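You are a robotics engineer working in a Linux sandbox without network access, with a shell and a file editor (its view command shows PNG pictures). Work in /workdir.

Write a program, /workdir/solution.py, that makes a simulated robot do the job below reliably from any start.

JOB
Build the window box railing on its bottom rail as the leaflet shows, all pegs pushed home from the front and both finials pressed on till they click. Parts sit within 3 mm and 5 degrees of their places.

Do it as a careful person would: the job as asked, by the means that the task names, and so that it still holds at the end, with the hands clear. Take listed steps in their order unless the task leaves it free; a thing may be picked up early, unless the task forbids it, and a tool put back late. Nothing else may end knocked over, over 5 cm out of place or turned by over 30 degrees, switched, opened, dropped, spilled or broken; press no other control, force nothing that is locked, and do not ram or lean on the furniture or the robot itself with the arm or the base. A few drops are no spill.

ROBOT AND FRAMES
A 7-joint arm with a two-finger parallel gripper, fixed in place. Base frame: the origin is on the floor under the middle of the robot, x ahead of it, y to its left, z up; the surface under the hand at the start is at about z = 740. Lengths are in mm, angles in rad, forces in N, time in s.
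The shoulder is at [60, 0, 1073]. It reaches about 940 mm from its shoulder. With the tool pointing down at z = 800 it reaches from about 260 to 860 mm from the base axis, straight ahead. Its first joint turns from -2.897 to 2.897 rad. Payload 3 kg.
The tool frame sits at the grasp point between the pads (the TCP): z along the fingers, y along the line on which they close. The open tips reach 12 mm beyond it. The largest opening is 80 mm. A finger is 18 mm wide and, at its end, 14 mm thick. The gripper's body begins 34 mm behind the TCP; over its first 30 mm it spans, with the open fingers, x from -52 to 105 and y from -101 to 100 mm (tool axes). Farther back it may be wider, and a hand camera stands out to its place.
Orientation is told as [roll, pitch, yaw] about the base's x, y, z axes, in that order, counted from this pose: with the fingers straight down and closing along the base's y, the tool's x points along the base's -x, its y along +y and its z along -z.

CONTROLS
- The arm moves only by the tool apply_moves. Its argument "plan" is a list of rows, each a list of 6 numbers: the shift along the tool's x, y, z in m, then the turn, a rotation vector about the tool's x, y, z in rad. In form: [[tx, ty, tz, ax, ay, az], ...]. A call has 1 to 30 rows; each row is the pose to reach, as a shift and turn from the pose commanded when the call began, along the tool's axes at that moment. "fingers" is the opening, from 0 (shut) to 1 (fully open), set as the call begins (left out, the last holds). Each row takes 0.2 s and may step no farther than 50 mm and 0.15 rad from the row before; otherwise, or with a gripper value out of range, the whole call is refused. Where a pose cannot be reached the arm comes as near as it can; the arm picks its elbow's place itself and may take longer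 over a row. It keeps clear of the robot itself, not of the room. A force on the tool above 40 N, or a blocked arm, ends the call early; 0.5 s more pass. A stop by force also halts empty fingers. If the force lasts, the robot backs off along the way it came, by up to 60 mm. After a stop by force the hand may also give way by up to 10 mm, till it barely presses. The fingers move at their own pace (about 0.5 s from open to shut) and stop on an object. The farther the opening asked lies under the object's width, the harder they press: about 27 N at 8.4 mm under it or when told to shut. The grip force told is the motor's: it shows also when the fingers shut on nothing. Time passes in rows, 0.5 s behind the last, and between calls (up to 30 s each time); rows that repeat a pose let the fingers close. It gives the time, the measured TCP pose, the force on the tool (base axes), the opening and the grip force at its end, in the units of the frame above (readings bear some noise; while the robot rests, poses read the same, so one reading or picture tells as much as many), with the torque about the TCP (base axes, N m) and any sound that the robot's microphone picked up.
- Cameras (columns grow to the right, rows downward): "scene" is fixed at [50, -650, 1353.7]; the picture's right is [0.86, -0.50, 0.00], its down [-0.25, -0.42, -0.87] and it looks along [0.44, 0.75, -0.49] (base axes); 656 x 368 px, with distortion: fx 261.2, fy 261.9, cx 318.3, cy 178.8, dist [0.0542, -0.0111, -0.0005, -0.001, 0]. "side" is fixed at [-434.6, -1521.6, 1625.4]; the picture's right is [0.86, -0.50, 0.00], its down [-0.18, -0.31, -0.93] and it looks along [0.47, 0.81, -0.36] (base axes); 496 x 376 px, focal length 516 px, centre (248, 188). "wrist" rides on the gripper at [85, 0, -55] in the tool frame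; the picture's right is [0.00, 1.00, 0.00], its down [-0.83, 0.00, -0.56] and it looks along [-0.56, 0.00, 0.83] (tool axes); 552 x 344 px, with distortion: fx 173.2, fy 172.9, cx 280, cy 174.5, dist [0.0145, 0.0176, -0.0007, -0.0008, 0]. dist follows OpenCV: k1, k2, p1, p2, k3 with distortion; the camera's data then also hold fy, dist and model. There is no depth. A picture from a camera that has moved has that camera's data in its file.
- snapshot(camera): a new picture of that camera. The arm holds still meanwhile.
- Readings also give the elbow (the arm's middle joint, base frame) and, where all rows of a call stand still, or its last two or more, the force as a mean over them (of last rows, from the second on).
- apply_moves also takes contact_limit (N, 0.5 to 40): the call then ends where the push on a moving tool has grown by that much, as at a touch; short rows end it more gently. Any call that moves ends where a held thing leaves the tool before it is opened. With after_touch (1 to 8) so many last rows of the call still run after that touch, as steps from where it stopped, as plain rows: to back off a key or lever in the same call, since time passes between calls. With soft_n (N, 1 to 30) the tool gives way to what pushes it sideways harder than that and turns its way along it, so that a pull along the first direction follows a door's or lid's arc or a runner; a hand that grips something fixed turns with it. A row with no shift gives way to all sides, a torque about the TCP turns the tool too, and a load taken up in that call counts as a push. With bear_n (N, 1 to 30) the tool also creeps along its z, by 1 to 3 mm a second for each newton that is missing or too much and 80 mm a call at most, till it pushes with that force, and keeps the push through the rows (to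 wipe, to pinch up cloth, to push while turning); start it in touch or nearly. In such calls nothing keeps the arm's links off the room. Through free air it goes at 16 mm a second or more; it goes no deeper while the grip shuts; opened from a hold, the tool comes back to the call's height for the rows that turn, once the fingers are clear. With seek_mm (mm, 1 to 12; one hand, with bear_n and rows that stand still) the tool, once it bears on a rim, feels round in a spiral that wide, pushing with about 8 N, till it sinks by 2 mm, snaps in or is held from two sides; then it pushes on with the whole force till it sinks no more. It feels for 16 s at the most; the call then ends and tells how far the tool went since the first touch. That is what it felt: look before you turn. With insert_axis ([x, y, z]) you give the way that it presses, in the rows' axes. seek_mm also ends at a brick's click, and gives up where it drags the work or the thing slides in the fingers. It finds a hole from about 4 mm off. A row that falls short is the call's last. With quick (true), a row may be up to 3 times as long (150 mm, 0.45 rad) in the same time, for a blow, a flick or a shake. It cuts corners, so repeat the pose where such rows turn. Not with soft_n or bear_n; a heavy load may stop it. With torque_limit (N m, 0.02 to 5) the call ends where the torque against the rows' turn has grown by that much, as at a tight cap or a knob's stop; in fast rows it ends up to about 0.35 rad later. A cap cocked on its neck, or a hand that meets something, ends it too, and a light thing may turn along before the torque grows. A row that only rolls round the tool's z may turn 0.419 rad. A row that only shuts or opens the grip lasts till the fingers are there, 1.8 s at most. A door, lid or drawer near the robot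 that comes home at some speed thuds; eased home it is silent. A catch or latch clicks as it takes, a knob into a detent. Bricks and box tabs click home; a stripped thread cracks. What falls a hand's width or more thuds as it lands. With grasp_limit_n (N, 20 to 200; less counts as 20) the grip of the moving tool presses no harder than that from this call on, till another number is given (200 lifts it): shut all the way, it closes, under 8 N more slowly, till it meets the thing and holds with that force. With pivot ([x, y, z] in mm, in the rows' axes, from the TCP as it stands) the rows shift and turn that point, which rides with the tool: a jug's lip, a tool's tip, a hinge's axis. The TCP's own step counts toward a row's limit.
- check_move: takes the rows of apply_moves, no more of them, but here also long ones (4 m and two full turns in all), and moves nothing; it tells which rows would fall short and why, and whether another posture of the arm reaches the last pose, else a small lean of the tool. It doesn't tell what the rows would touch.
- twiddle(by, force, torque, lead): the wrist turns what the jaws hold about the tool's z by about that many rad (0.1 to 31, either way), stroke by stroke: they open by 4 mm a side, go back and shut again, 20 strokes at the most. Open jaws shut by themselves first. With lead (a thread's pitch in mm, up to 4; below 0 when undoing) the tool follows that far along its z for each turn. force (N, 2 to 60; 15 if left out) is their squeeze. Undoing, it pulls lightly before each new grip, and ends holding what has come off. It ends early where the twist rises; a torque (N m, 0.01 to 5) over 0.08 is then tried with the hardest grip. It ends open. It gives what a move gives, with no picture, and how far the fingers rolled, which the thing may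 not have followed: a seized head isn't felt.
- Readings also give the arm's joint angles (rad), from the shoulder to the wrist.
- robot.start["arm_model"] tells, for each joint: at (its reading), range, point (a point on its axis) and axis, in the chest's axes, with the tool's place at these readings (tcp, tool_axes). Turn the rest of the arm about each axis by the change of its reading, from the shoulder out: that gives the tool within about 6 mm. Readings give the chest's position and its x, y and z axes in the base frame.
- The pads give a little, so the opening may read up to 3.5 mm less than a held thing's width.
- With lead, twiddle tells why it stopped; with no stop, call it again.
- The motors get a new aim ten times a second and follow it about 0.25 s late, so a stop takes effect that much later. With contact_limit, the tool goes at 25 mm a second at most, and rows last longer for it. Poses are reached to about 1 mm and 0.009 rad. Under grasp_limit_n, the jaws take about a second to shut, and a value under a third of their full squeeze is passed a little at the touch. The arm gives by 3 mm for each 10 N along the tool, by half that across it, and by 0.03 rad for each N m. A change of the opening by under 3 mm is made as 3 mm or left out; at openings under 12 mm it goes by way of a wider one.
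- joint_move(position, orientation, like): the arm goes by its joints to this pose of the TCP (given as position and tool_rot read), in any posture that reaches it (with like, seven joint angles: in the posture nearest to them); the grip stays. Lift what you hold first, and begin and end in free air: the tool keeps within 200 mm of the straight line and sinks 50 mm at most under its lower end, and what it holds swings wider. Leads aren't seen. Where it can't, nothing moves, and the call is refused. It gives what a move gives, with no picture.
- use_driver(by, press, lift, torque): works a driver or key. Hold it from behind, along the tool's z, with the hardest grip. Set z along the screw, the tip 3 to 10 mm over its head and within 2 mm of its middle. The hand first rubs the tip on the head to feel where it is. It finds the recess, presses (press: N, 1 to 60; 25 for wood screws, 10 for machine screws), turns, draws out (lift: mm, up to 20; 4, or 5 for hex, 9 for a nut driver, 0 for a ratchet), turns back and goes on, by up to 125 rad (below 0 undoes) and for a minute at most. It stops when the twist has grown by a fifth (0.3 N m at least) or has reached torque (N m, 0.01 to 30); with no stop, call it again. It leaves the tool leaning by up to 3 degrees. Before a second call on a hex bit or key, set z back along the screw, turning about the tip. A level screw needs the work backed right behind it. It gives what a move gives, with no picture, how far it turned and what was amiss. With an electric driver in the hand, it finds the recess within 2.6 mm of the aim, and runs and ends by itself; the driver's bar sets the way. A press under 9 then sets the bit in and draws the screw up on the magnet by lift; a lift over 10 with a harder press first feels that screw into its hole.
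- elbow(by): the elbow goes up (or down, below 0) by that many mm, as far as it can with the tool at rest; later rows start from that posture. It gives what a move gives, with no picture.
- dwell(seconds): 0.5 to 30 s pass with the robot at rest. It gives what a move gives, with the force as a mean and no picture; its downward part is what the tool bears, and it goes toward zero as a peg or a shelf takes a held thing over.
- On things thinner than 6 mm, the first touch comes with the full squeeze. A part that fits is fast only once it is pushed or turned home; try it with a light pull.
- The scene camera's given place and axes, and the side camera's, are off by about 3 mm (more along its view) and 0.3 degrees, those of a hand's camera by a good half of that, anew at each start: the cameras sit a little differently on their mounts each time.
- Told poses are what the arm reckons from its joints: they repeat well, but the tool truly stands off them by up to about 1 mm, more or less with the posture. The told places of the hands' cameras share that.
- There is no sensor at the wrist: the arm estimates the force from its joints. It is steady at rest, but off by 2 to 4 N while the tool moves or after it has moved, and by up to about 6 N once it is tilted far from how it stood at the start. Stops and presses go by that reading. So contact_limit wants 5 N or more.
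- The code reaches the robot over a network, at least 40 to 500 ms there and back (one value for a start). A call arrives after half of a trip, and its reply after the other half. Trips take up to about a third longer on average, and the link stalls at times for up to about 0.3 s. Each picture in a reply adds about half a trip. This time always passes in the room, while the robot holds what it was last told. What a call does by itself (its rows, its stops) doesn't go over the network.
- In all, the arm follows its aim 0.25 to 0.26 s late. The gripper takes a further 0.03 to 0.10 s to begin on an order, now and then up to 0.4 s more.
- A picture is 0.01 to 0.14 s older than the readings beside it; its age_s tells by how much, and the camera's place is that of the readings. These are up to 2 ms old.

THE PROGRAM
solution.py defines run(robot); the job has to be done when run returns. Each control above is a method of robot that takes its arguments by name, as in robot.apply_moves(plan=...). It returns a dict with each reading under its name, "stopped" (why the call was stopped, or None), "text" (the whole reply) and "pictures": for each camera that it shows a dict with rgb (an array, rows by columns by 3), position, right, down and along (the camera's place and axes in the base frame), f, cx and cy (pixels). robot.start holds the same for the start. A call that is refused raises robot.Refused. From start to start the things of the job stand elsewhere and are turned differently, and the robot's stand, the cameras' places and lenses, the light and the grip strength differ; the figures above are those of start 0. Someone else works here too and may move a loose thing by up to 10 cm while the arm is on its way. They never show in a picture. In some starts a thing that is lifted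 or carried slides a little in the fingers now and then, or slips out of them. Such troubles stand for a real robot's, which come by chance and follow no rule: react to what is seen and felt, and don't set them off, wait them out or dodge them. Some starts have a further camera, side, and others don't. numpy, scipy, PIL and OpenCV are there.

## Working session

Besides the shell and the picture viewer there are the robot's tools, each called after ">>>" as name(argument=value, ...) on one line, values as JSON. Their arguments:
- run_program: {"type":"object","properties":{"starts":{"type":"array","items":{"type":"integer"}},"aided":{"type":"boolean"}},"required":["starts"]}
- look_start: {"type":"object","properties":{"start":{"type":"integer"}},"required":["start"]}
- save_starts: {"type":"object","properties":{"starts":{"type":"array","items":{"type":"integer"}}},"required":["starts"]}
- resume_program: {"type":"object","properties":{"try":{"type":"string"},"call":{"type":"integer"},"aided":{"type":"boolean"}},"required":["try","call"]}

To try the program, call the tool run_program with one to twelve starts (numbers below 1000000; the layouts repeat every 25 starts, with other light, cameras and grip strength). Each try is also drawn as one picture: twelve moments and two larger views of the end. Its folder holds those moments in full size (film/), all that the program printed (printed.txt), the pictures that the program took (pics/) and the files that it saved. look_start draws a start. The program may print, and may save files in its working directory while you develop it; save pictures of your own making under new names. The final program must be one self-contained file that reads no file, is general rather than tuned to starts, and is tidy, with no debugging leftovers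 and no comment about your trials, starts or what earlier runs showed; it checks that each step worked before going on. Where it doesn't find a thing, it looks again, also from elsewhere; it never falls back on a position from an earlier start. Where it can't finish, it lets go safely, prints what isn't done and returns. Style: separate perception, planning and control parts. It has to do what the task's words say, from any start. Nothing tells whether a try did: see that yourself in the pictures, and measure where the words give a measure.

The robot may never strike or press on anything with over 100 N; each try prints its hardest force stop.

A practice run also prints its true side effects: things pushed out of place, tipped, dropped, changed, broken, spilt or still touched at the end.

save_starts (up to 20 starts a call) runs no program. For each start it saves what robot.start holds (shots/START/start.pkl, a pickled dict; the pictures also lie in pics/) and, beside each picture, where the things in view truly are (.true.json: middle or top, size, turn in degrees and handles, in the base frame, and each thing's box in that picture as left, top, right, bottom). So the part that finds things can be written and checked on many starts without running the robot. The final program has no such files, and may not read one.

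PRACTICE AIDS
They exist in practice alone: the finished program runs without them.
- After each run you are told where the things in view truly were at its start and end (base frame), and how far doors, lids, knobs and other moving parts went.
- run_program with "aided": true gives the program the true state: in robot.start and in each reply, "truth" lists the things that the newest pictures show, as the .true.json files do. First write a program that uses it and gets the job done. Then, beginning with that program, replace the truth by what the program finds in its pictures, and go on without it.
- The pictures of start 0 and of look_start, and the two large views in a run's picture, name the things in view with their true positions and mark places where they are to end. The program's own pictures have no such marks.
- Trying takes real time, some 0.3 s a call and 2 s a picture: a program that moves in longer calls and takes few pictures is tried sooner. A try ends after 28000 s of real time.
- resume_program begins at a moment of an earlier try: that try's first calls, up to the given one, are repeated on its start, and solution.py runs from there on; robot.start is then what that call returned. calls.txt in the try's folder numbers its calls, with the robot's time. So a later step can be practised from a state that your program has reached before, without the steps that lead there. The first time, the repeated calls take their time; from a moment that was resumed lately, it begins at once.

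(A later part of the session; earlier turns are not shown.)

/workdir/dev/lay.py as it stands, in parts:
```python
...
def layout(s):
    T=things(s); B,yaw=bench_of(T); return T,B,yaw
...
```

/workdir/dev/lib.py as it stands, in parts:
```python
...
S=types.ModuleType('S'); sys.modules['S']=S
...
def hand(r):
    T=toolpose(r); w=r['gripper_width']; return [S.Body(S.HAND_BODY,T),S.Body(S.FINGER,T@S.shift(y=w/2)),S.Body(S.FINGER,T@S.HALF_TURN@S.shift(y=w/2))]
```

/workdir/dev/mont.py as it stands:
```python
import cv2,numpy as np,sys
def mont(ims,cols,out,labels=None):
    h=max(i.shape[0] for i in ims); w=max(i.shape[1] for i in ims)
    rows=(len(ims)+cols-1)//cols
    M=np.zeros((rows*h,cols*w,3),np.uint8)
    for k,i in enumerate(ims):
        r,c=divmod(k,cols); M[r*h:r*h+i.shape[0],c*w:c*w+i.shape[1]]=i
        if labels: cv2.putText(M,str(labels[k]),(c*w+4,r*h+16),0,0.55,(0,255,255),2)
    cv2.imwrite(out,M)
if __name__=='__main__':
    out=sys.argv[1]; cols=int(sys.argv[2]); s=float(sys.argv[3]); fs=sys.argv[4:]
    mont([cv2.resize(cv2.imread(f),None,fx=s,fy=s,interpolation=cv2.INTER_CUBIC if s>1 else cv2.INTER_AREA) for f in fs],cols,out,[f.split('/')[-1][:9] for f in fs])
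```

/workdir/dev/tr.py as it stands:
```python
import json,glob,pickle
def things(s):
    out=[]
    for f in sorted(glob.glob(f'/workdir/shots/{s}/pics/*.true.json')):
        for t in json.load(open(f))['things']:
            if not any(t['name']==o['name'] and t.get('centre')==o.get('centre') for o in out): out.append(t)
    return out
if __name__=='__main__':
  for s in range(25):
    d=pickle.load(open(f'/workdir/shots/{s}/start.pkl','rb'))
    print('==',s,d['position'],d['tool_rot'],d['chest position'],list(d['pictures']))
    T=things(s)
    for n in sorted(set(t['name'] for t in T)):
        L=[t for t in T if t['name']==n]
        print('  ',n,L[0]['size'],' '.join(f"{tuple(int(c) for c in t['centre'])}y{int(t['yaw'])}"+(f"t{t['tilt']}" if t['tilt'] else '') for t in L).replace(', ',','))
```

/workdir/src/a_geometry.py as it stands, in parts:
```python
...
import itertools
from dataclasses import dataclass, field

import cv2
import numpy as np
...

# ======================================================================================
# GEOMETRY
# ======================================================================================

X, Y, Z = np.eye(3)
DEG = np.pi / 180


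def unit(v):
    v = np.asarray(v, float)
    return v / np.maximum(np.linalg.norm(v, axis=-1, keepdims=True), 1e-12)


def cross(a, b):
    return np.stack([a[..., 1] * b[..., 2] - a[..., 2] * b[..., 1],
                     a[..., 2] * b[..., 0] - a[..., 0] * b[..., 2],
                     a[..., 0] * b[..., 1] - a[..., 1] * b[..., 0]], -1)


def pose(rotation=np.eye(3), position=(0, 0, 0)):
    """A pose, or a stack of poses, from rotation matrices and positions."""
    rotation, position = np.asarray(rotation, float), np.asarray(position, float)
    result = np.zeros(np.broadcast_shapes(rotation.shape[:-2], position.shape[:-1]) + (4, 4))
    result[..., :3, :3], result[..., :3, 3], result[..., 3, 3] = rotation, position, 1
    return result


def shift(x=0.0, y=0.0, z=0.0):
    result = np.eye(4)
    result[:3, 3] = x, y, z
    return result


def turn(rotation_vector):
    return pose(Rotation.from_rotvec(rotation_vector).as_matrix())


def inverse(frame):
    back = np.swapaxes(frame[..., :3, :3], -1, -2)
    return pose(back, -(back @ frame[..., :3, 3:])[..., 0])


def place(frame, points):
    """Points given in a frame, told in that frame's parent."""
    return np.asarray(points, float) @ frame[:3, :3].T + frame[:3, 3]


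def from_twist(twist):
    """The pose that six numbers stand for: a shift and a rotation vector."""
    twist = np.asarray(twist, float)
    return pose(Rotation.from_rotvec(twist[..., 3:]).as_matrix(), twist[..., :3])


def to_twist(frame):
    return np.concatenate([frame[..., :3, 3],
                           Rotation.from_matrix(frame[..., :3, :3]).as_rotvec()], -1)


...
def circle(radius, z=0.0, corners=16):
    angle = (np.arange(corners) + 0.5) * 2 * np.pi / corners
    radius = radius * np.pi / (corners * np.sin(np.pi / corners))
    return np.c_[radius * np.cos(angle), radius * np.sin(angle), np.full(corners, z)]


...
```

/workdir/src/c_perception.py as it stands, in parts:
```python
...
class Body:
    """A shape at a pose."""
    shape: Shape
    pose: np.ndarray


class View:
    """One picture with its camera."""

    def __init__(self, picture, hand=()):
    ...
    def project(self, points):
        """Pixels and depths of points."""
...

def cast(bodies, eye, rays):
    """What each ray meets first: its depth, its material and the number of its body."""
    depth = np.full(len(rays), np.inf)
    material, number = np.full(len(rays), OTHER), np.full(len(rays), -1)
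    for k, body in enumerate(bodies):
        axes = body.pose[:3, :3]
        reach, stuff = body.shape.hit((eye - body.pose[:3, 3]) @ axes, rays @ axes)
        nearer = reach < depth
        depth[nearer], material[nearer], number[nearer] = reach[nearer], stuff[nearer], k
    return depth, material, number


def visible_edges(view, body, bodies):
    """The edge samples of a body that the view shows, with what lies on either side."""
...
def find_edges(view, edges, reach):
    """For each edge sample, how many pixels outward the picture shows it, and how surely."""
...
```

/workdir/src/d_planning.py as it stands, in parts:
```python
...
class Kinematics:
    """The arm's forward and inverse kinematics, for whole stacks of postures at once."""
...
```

View /workdir/v/a.png

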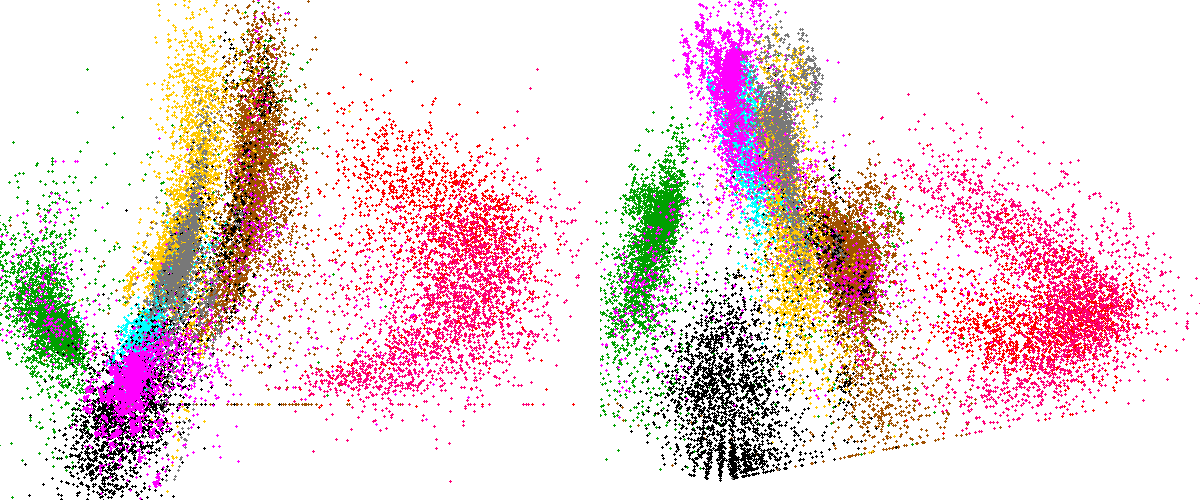

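View /workdir/v/b.png

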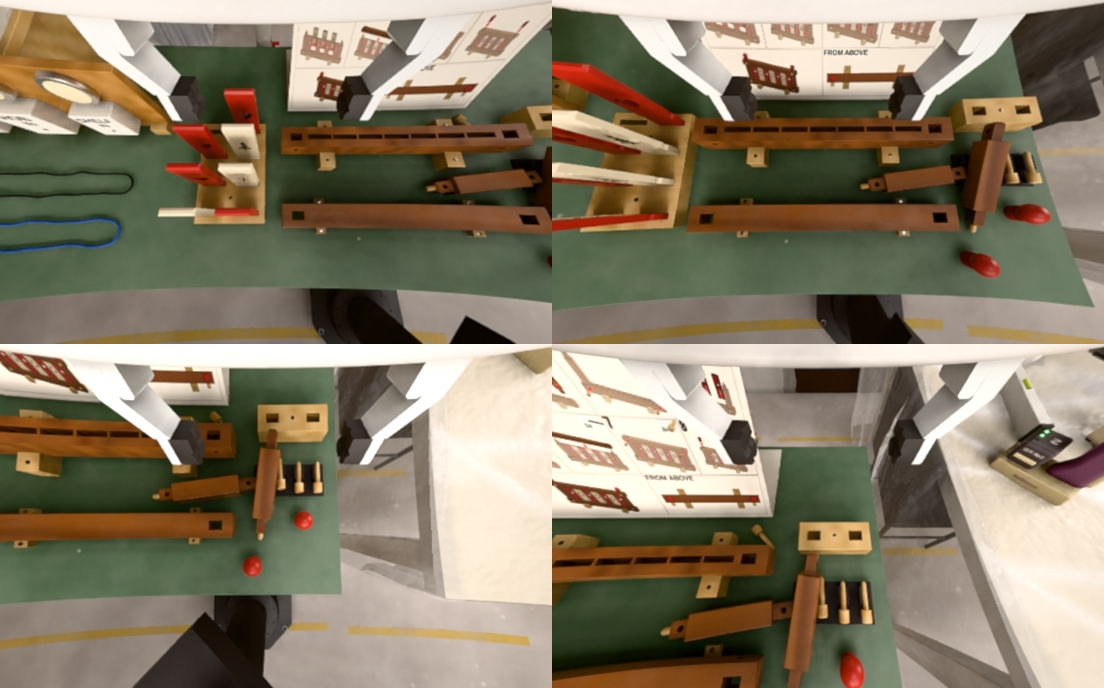

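```bash
cd /workdir/dev; cat > col3.py <<'E'
from lib import *
data=pickle.load(open('col.pkl','rb'))
for s in (0,3,7): print([np.median(data[s,i][1],0).astype(int).tolist() for i in range(1,8)])
rng={1:(-1,0,0,9),2:(.25,.7,3.6,9),3:(.05,.4,3.9,9),10:(.05,.4,3.9,9),4:(.6,2,0,9),9:(.5,2,0,9),5:(-.1,.25,4,9),6:(-.3,.25,0,4.1),7:(-.1,.15,4.3,9)}
for k,(a0,a1,v0,v1) in rng.items():
    P=[]
    for s in range(12):
        g=np.median(np.vstack([data[s,i][1] for i in range(1,8)]),0)
        for i in range(1,8):
            d=data[s,i][k]
            if len(d): P.append(d[np.random.randint(len(d),size=200)]/g*[62,78,60])
    l=np.log(np.vstack(P)+20); f=np.c_[l[:,0]-l[:,1],l[:,1]-l[:,2],l.mean(1)]
    f=f[(f[:,0]>a0)&(f[:,0]<a1)&(f[:,2]>v0)&(f[:,2]<v1)]
    print(k,f.mean(0),f.std(0),np.corrcoef(f.T)[[0,0,1],[1,2,2]],np.exp(np.median(l,0))-20)
d=pickle.load(open('/workdir/shots/0/start.pkl','rb')); K=S.Kinematics(d); print(K.points,K.axes,K.low,K.high,K.tool[:3,3],K.zero); print(d.keys())
E
python col3.py
cat > room.py <<'E'
from lib import *
from S import *
from lay import layout
ims=[]
for s,n in ((0,'side'),(1,'scene'),(17,'scene'),(6,'scene')):
    d=pickle.load(open(f'/workdir/shots/{s}/start.pkl','rb')); T,B,yaw=layout(s)
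    v=View(d['pictures'][n]); im=v.rgb[:,:,::-1].astype(np.uint8).copy()
    for x,c in ((303,(0,255,255)),(400,(255,0,255))):
      for y in (-435,0,500):
        for z in range(-740,800,20): cv2.circle(im,tuple(np.int32(v.project(place(B,(x,y,z)))[0])),1,c,-1)
    ims.append(cv2.copyMakeBorder(im,0,376-im.shape[0],0,656-im.shape[1],0))
mont(ims,2,'/workdir/v/a.png')
E
python room.py
```

```text
[[76, 88, 61], [64, 76, 49], [72, 83, 56], [66, 74, 50], [65, 77, 48], [40, 47, 19], [69, 77, 48]]
[[71, 91, 72], [71, 91, 71], [85, 108, 84], [65, 83, 65], [75, 96, 73], [55, 63, 42], [80, 100, 78]]
[[67, 92, 77], [61, 86, 71], [68, 92, 76], [68, 89, 74], [68, 90, 72], [43, 64, 46], [75, 100, 83]]
1 [-0.22  0.23  4.35] [0.06 0.09 0.33] [-0.41  0.6  -0.83] [62.   77.04 58.87]
2 [0.43 0.6  4.24] [0.05 0.19 0.21] [ 0.54 -0.46 -0.61] [94.03 53.86 18.9 ]
3 [0.2  0.49 4.69] [0.05 0.17 0.35] [ 0.67 -0.65 -0.9 ] [130.2  103.68  60.  ]
10 [0.21 0.4  4.92] [0.04 0.1  0.25] [ 0.67 -0.63 -0.75] [168.15 134.    84.35]
4 [1.09 0.47 3.99] [0.17 0.15 0.22] [-0.12 -0.12 -0.47] [111.8   22.89   5.36]
9 [1.07 0.27 4.06] [0.19 0.14 0.38] [ 0.42 -0.33 -0.51] [120.85  22.88   9.85]
5 [0.07 0.16 5.09] [0.03 0.05 0.23] [ 0.63 -0.58 -0.69] [163.93 152.23 126.34]
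6 [0.02 0.   3.42] [0.09 0.11 0.27] [ 0.6  -0.13  0.01] [12.61 12.37 11.58]
7 [0.03 0.06 5.28] [0.04 0.05 0.26] [ 0.57 -0.32 -0.44] [171.09 162.74 152.63]
[[  59.8    -0.11 1072.9 ]
 [  59.8    -0.11 1072.9 ]
 [-126.     -5.57 1328.4 ]
 [ -59.3    -2.99 1377.  ]
 [ 321.4    10.14 1281.5 ]
 [ 321.4    10.14 1281.5 ]
 [ 409.7    13.02 1174.7 ]] [[ 0.    0.    1.  ]
 [-0.03  1.    0.  ]
 [-0.59 -0.02  0.81]
 [-0.04  1.   -0.  ]
 [ 0.9   0.03 -0.44]
 [-0.03  1.   -0.  ]
 [ 0.   -0.   -1.  ]] [-2.86 -1.73 -2.86  0.1  -2.86 -0.58 -3.65] [2.86 1.73 2.86 3.04 2.86 3.12 2.08] [ 409.9    12.92 1074.7 ] [ 0.03 -0.63  0.01  2.66  0.    1.11  0.03]
dict_keys(['stopped', 'text', 'time', 'position', 'tool_rot', 'force', 'ft_torque', 'gripper_width', 'gripper_force', 'joint angles', 'elbow', 'chest position', 'chest axes', 'pictures', 'arm_model'])
```

View /workdir/v/a.png

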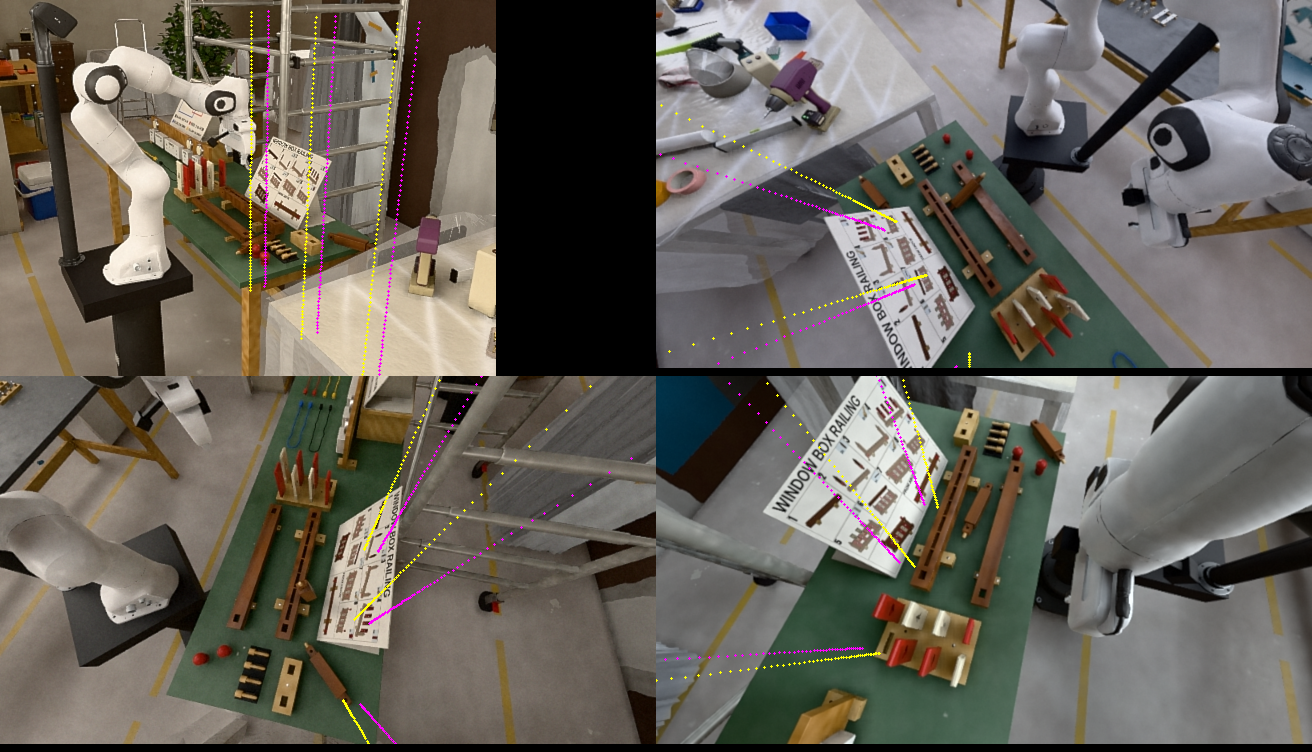

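```bash
cd /workdir; python - <<'E'
import re
s=open('src/c_perception.py').read()
head='''# ======================================================================================
# PERCEPTION
# ======================================================================================

# Mean and spread of each material's colour as (log red/green, log green/blue, log brightness),
# in a picture that is balanced so that the bench top has BENCH_COLOUR.
BENCH_COLOUR = np.array([62.0, 78.0, 60.0])
COLOURS = {OTHER: ((0.05, 0.15, 4.5), (0.35, 0.30, 0.8)), GREEN: ((-0.22, 0.23, 4.4), (0.08, 0.12, 0.35)),
           BROWN: ((0.44, 0.58, 4.2), (0.08, 0.22, 0.35)), TAN: ((0.21, 0.43, 4.9), (0.06, 0.17, 0.33)),
           RED: ((1.05, 0.35, 4.05), (0.25, 0.20, 0.4)), CREAM: ((0.07, 0.17, 5.05), (0.05, 0.08, 0.3)),
           BLACK: ((0.05, 0.03, 3.4), (0.15, 0.15, 0.3)), PAPER: ((0.03, 0.05, 5.2), (0.05, 0.07, 0.4))}
MOST_GAIN = 3.0


def colour_mixtures():
    """The share of each pure colour in the look of each material: shade, holes and print."""
    shares = 0.9 * np.eye(HAND + 1, len(COLOURS))
    shares[:, [OTHER, BLACK]] += 0.06, 0.04
    shares[PAPER, [PAPER, BROWN, TAN, RED]] = 0.65, 0.12, 0.08, 0.05
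    shares[OTHER, [OTHER, PAPER, TAN, BROWN]] = 0.55, 0.2, 0.1, 0.05
    return shares


def material_likelihoods(rgb):
    """For each material, how well it accounts for each pixel's colour (log likelihood)."""
    red, green, blue = rgb.reshape(-1, 3).T
    bench = (green > 1.05 * red) & (green > 1.02 * blue) & (green > 25)
    reference = np.median(rgb.reshape(-1, 3)[bench], 0) if bench.mean() > 0.01 else BENCH_COLOUR
    red, green, blue = np.log(rgb.reshape(-1, 3) * BENCH_COLOUR / reference + 20).T.astype(np.float32)
    features = red - green, green - blue, (red + green + blue) / 3
    pure = [np.exp(-0.5 * sum(((f - m) / s) ** 2 for f, m, s in zip(features, mean, spread))) / np.prod(spread)
            for mean, spread in (COLOURS[material] for material in sorted(COLOURS))]
    return np.log(colour_mixtures() @ np.array(pure) + 1e-3).astype(np.float32)


@dataclass(eq=False)
class Body:
    """A shape at a pose."""
    shape: Shape
    pose: np.ndarray


@lru_cache
def pixel_rays(size, focal, centre, distortion):
    """The ray through each pixel of a camera, in its own axes and scaled to a depth of one."""
    pixels = np.stack(np.meshgrid(*map(np.arange, size)), -1).reshape(-1, 1, 2)
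    flat = cv2.undistortPointsIter((pixels - np.array(centre)) / focal, np.eye(3), np.array(distortion),
                                   None, None, (3, 30, 1e-6))
    return np.c_[flat[:, 0], np.ones(len(flat))]


class View:
    """One picture with its camera; hand lists the bodies of the gripper that hide a part of it."""

    def __init__(self, picture, hand=()):
        self.rgb = np.asarray(picture["rgb"], np.float32)
        self.size = self.rgb.shape[1::-1]
        self.focal = picture["f"], picture.get("fy", picture["f"])
        self.centre = picture["cx"] - 0.5, picture["cy"] - 0.5
        self.distortion = tuple(map(float, picture.get("dist", np.zeros(5))))
        axes = np.array([picture["right"], picture["down"], picture["along"]]).T
        self.pose = pose(Rotation.from_matrix(axes).as_matrix(), picture["position"])
        self.hand = list(hand)
        self.likelihood = material_likelihoods(self.rgb)

    @property
    def eye(self):
        return self.pose[:3, 3]

    def reframe(self, frame):
        """Tell the camera's place in another frame, given that frame's pose in the present one."""
        for item in [self] + self.hand:
            item.pose = inverse(frame) @ item.pose

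    def project(self, points):
        """Pixels and depths of points."""
        local = (points - self.eye) @ self.pose[:3, :3]
        depth = local[..., 2]
        x, y = (np.clip(local[..., k] / np.maximum(depth, 1e-3), -4, 4) for k in (0, 1))
        k1, k2, p1, p2, k3 = self.distortion
        r2 = np.minimum(x * x + y * y, 4.5)
        gain = 1 + r2 * (k1 + r2 * (k2 + r2 * k3)) + 2 * (p1 * y + p2 * x)
        return np.stack([x * gain + p2 * r2, y * gain + p1 * r2], -1) * self.focal + self.centre, depth

    def rays(self, numbers=slice(None)):
        """The rays through the pixels with these numbers."""
        return pixel_rays(self.size, self.focal, self.centre, self.distortion)[numbers] @ self.pose[:3, :3].T

    def holds(self, pixels, border=0):
        x, y = pixels[..., 0], pixels[..., 1]
        return (x >= border) & (y >= border) & (x <= self.size[0] - 1 - border) & (y <= self.size[1] - 1 - border)

    def pixels_round(self, body):
        """The numbers of the pixels in a box that holds all of the body's picture."""
        pixels, depth = self.project(place(body.pose, body.shape.bounds.points))
        if depth.max() < 20:
            return np.zeros(0, int)
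        pixels = pixels[depth >= 20]
        low = np.clip(pixels.min(0) - 12, 0, self.size).astype(int)
        high = np.clip(pixels.max(0) + 12, 0, self.size).astype(int)
        return (np.arange(low[1], high[1])[:, None] * self.size[0] + np.arange(low[0], high[0])).ravel()

    def gain(self, numbers, material, instead_of):
        """How much better one material accounts for these pixels than another."""
        gain = self.likelihood[material, numbers] - self.likelihood[instead_of, numbers]
        return np.clip(gain, -MOST_GAIN, MOST_GAIN)


'''
mid=s[s.index('def cast('):]
tail='''def edge_equations(view, body, bodies, reach):
    """Weighted linear equations for the twist of a body, in its own frame, that fits its edges.

    Also gives the share of its edge samples that already lie on an edge of the picture.
    """
    edges = visible_edges(view, body, bodies)
    if not len(edges["points"]):
        return np.zeros((0, 6)), np.zeros(0), np.zeros(0)
    offset, sure = find_edges(view, edges, reach)
    points, axes = edges["points"], body.pose[:3, :3]
    slope = np.stack([((view.project(points + 0.1 * axis)[0] - edges["pixels"]) * edges["normals"]).sum(1) / 0.1
                      for axis in axes.T], 1)
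    rows = np.c_[slope, cross(place(inverse(body.pose), points), slope)]
    weight = np.sqrt(sure / (1 + (offset / (0.3 * reach)) ** 2)) / EDGE_NOISE
    return rows * weight[:, None], offset * weight, sure * np.exp(-(offset / 0.9) ** 2)


def twist_map(frame):
    """The matrix that tells a twist given in a frame as a twist in that frame's parent."""
    axes = frame[:3, :3]
    return np.block([[axes, cross(frame[:3, 3], axes.T).T], [np.zeros((3, 3)), axes]])


def fit(body, views, bodies, spread=(8.0, 8.0, 8.0, 0.2, 0.2, 0.2), frame=None, reaches=(4, 3, 2, 2, 1.5)):
    """Move a body onto its edges in the views, and tell how well each edge sample then matches.

    spread is the doubt about its pose beforehand, as a twist in the given frame (or its own).
    """
    first = body.pose
    prior = twist_map(np.eye(4) if frame is None else inverse(frame) @ first) / np.array(spread)[:, None]
    for reach in reaches:
        rows, offsets, match = map(np.concatenate, zip(*(edge_equations(view, body, bodies, reach) for view in views)))
        offsets = np.r_[offsets, -prior @ to_twist(inverse(first) @ body.pose)]
        body.pose = body.pose @ from_twist(np.linalg.lstsq(np.vstack([rows, prior]), offsets, rcond=None)[0])
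    return match


def support(body, views, bodies):
    """How much better the views' colours are accounted for with the body than without it.

    Gives the sum over the pixels that show it, and how many these are.
    """
    total, area = 0.0, 0
    others = [other for other in bodies if other is not body]
    for view in views:
        numbers = view.pixels_round(body)
        depth, material, _ = cast([body], view.eye, view.rays(numbers))
        numbers, depth, material = (a[np.isfinite(depth)] for a in (numbers, depth, material))
        behind, backdrop, _ = cast(others + view.hand, view.eye, view.rays(numbers))
        shown = (depth < behind) & (backdrop != HAND)
        total += view.gain(numbers[shown], material[shown], backdrop[shown]).sum()
        area += shown.sum()
    return total, area


class Backdrop:
    """What the known bodies account for in some views, to score guesses at further things."""

    def __init__(self, views, bodies):
        self.views = views
        self.layers = [cast(list(bodies) + view.hand, view.eye, view.rays())[:2] for view in views]

    def add(self, body):
        for view, (depth, material) in zip(self.views, self.layers):
            numbers = view.pixels_round(body)
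            reach, stuff, _ = cast([body], view.eye, view.rays(numbers))
            nearer = reach < depth[numbers]
            depth[numbers[nearer]], material[numbers[nearer]] = reach[nearer], stuff[nearer]

    def gain(self, points, materials):
        """The gain from having these materials at these points, summed over the views."""
        total = 0
        for view, (depth, backdrop) in zip(self.views, self.layers):
            pixels, distance = view.project(points)
            shown = view.holds(pixels) & (distance > 20)
            numbers = ((pixels[..., 1] + 0.5).astype(int) * view.size[0] + (pixels[..., 0] + 0.5).astype(int)) * shown
            shown &= (distance < depth[numbers]) & (backdrop[numbers] != HAND)
            total = total + shown * view.gain(numbers, materials, backdrop[numbers])
        return total

    def best_pose(self, guesses, points, materials, spread, random, variants=()):
        """Breed guesses at a pose till the points, in their materials, gain the most."""
        for scale in np.geomspace(1, 0.08, 14):
            placed = points @ guesses[:, :3, :3].transpose(0, 2, 1) + guesses[:, None, :3, 3]
            score = self.gain(placed, materials).mean(1)
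            order = np.argsort(-score)
            best = guesses[order[:8 + int(60 * scale ** 2)]]
            parents = best[random.integers(len(best), size=450)]
            twists = random.normal(size=(len(parents), 6)) * spread * scale * random.random((len(parents), 1))
            guesses = np.concatenate([best, parents @ from_twist(twists)] + [best @ other for other in variants])
        return guesses[0], score[order[0]]


def random_yaws(random, count):
    return turn(np.outer(random.uniform(-np.pi, np.pi, count), Z))


def locate_bench(views, height, random):
    """A first guess at the bench's pose, from the colours of what is fixed on it, and its score."""
    points, materials = bench_pattern(random)
    guesses = random_yaws(random, 30000)
    bearing = np.arctan2(guesses[:, 1, 0], guesses[:, 0, 0]) + random.uniform(-0.9, 0.9, len(guesses))
    distance = random.uniform(400, 850, len(guesses))
    guesses[:, :3, 3] = np.c_[distance * np.cos(bearing), distance * np.sin(bearing), np.full(len(guesses), height)]
    backdrop, scores = Backdrop(views, []), []
    for batch in np.array_split(guesses, 10):
        scores.append(backdrop.gain(points[::3] @ batch[:, :3, :3].transpose(0, 2, 1) + batch[:, None, :3, 3],
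                                    materials[::3]).mean(1))
    guesses = guesses[np.argsort(-np.concatenate(scores))[:1000]]
    return backdrop.best_pose(guesses, points, materials, np.array([70, 70, 0, 0, 0, 0.2]), random)


def bench_pattern(random, count=45):
    """Points on top of the bench and its fixtures, with their materials: as many of each."""
    spots = np.c_[random.uniform(BENCH_LOW - 90, BENCH_HIGH - [0, 80], (6000, 2)), np.zeros(6000)]
    eye = np.array([0.0, 0.0, 1e5])
    depth, material, _ = cast(FIXED, eye, spots - eye)
    points = eye + np.minimum(depth, 1)[:, None] * (spots - eye)
    chosen = np.concatenate([np.flatnonzero(material == stuff)[:share * count] for stuff, share in
                             ((GREEN, 3), (BROWN, 1), (TAN, 1), (PAPER, 1), (BLACK, 1), (OTHER, 1))])
    return points[chosen], material[chosen]


def calibrate(views, bodies):
    """Fit the views to the landmarks' edges: where the bench is, and how the camera sits on the hand.

    Each view is corrected in place. Gives the bench's pose in the frame that the views had, the
    camera's offset from its told pose, and the share of edge samples that match.
    """
    told = [view.pose for view in views]
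    spread = np.r_[30, 30, 10, 0.002, 0.002, 0.1, [1.5] * 3, [0.004] * 3, ([0.3] * 3 + [0.001] * 3) * len(views)]
    twists = np.zeros((2 + len(views), 6))
    for reach in (7, 5, 4, 3, 2, 2, 1.5, 1.5):
        system, offsets, matches = [np.diag(1 / spread)], [-twists.ravel() / spread], []
        for (k, view), landmark in itertools.product(enumerate(views), FIXED[:len(LANDMARKS)]):
            rows, offset, match = edge_equations(view, landmark, bodies, reach)
            block = np.zeros((len(rows), 2 + len(views), 6))
            block[:, 0] = rows
            block[:, 1] = block[:, 2 + k] = -rows @ twist_map(view.pose)
            system.append(block.reshape(len(rows), spread.size))
            offsets.append(offset)
            matches.append(match)
        twists += np.linalg.lstsq(np.vstack(system), np.concatenate(offsets), rcond=None)[0].reshape(-1, 6)
        bench, mount, *errors = from_twist(twists)
        for view, first, error in zip(views, told, errors):
            view.pose = inverse(bench) @ first @ mount @ error
    for body in (body for view in views for body in view.hand):
        body.pose = inverse(bench) @ body.pose
    return bench, mount, np.concatenate(matches).mean()


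'''
open('src/c_perception.py','w').write(head.replace("MOST_GAIN = 3.0\n","MOST_GAIN = 3.0\nEDGE_NOISE = 0.6\n").replace('''    pose: np.ndarray

''','''    pose: np.ndarray


FIXED = [Body(shape, np.eye(4)) for shape in FIXTURES]

''')+mid+tail)
a=open('src/a_geometry.py').read().replace("from dataclasses import dataclass, field\n","from dataclasses import dataclass, field\nfrom functools import lru_cache\n"); open('src/a_geometry.py','w').write(a)
E
cat > dev/t_bench.py <<'E'
from lib import *
from S import *
from lay import layout
import time
for s in range(25):
    d=pickle.load(open(f'/workdir/shots/{s}/start.pkl','rb')); T,B,yaw=layout(s); t=time.time()
    V=[View(d['pictures']['wrist'],hand(d)),View(d['pictures']['scene'])]
    P,sc=locate_bench(V,740,np.random.default_rng(0)); e=to_twist(inverse(B)@P)
    print(s,e[:2].round(),round(e[5]/DEG,1),round(sc,2),round(time.time()-t,1),end=' | ')
E
cd dev; OMP_NUM_THREADS=1 python t_bench.py
```

```text
0 [-8. 14.] 0.7 0.89 1.2 | 1 [-12.  29.] 0.8 0.75 1.0 | 2 [ 2. 10.] 0.4 0.83 0.9 | 3 [ 2. 20.] -0.1 1.06 0.9 | 4 [-4.  9.] 0.1 0.8 1.1 | 5 [-4. 15.] 0.2 1.04 1.0 | 6 [ 0. 17.] -0.0 1.26 1.0 | 7 [-3. 10.] -0.2 1.15 0.9 | 8 [ 2. 11.] -0.4 1.49 1.0 | 9 [4. 9.] -0.1 1.37 1.0 | 10 [ 2. 14.] 0.2 1.67 1.1 | 11 [-1.  8.] 0.7 0.65 1.0 | 12 [-9.  4.] 0.8 0.98 1.0 | 13 [-2.  6.] -0.3 0.66 1.0 | 14 [-0. 10.] 0.3 1.15 0.9 | 15 [-8. 10.] 0.5 1.2 0.8 | 16 [ 1. 11.] -0.5 0.67 0.9 | 17 [8. 0.] 0.9 1.16 1.0 | 18 [-1. 16.] 0.3 1.29 0.9 | 19 [ 0. 11.] 0.5 0.73 0.9 | 20 [-11.   7.] 0.5 0.62 1.0 | 21 [ 1. 15.] -0.3 1.12 1.0 | 22 [ 2. 10.] -1.4 0.73 0.9 | 23 [-2. 21.] 0.5 1.12 0.9 | 24 [1. 2.] 0.3 0.85 0.9 | 
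```

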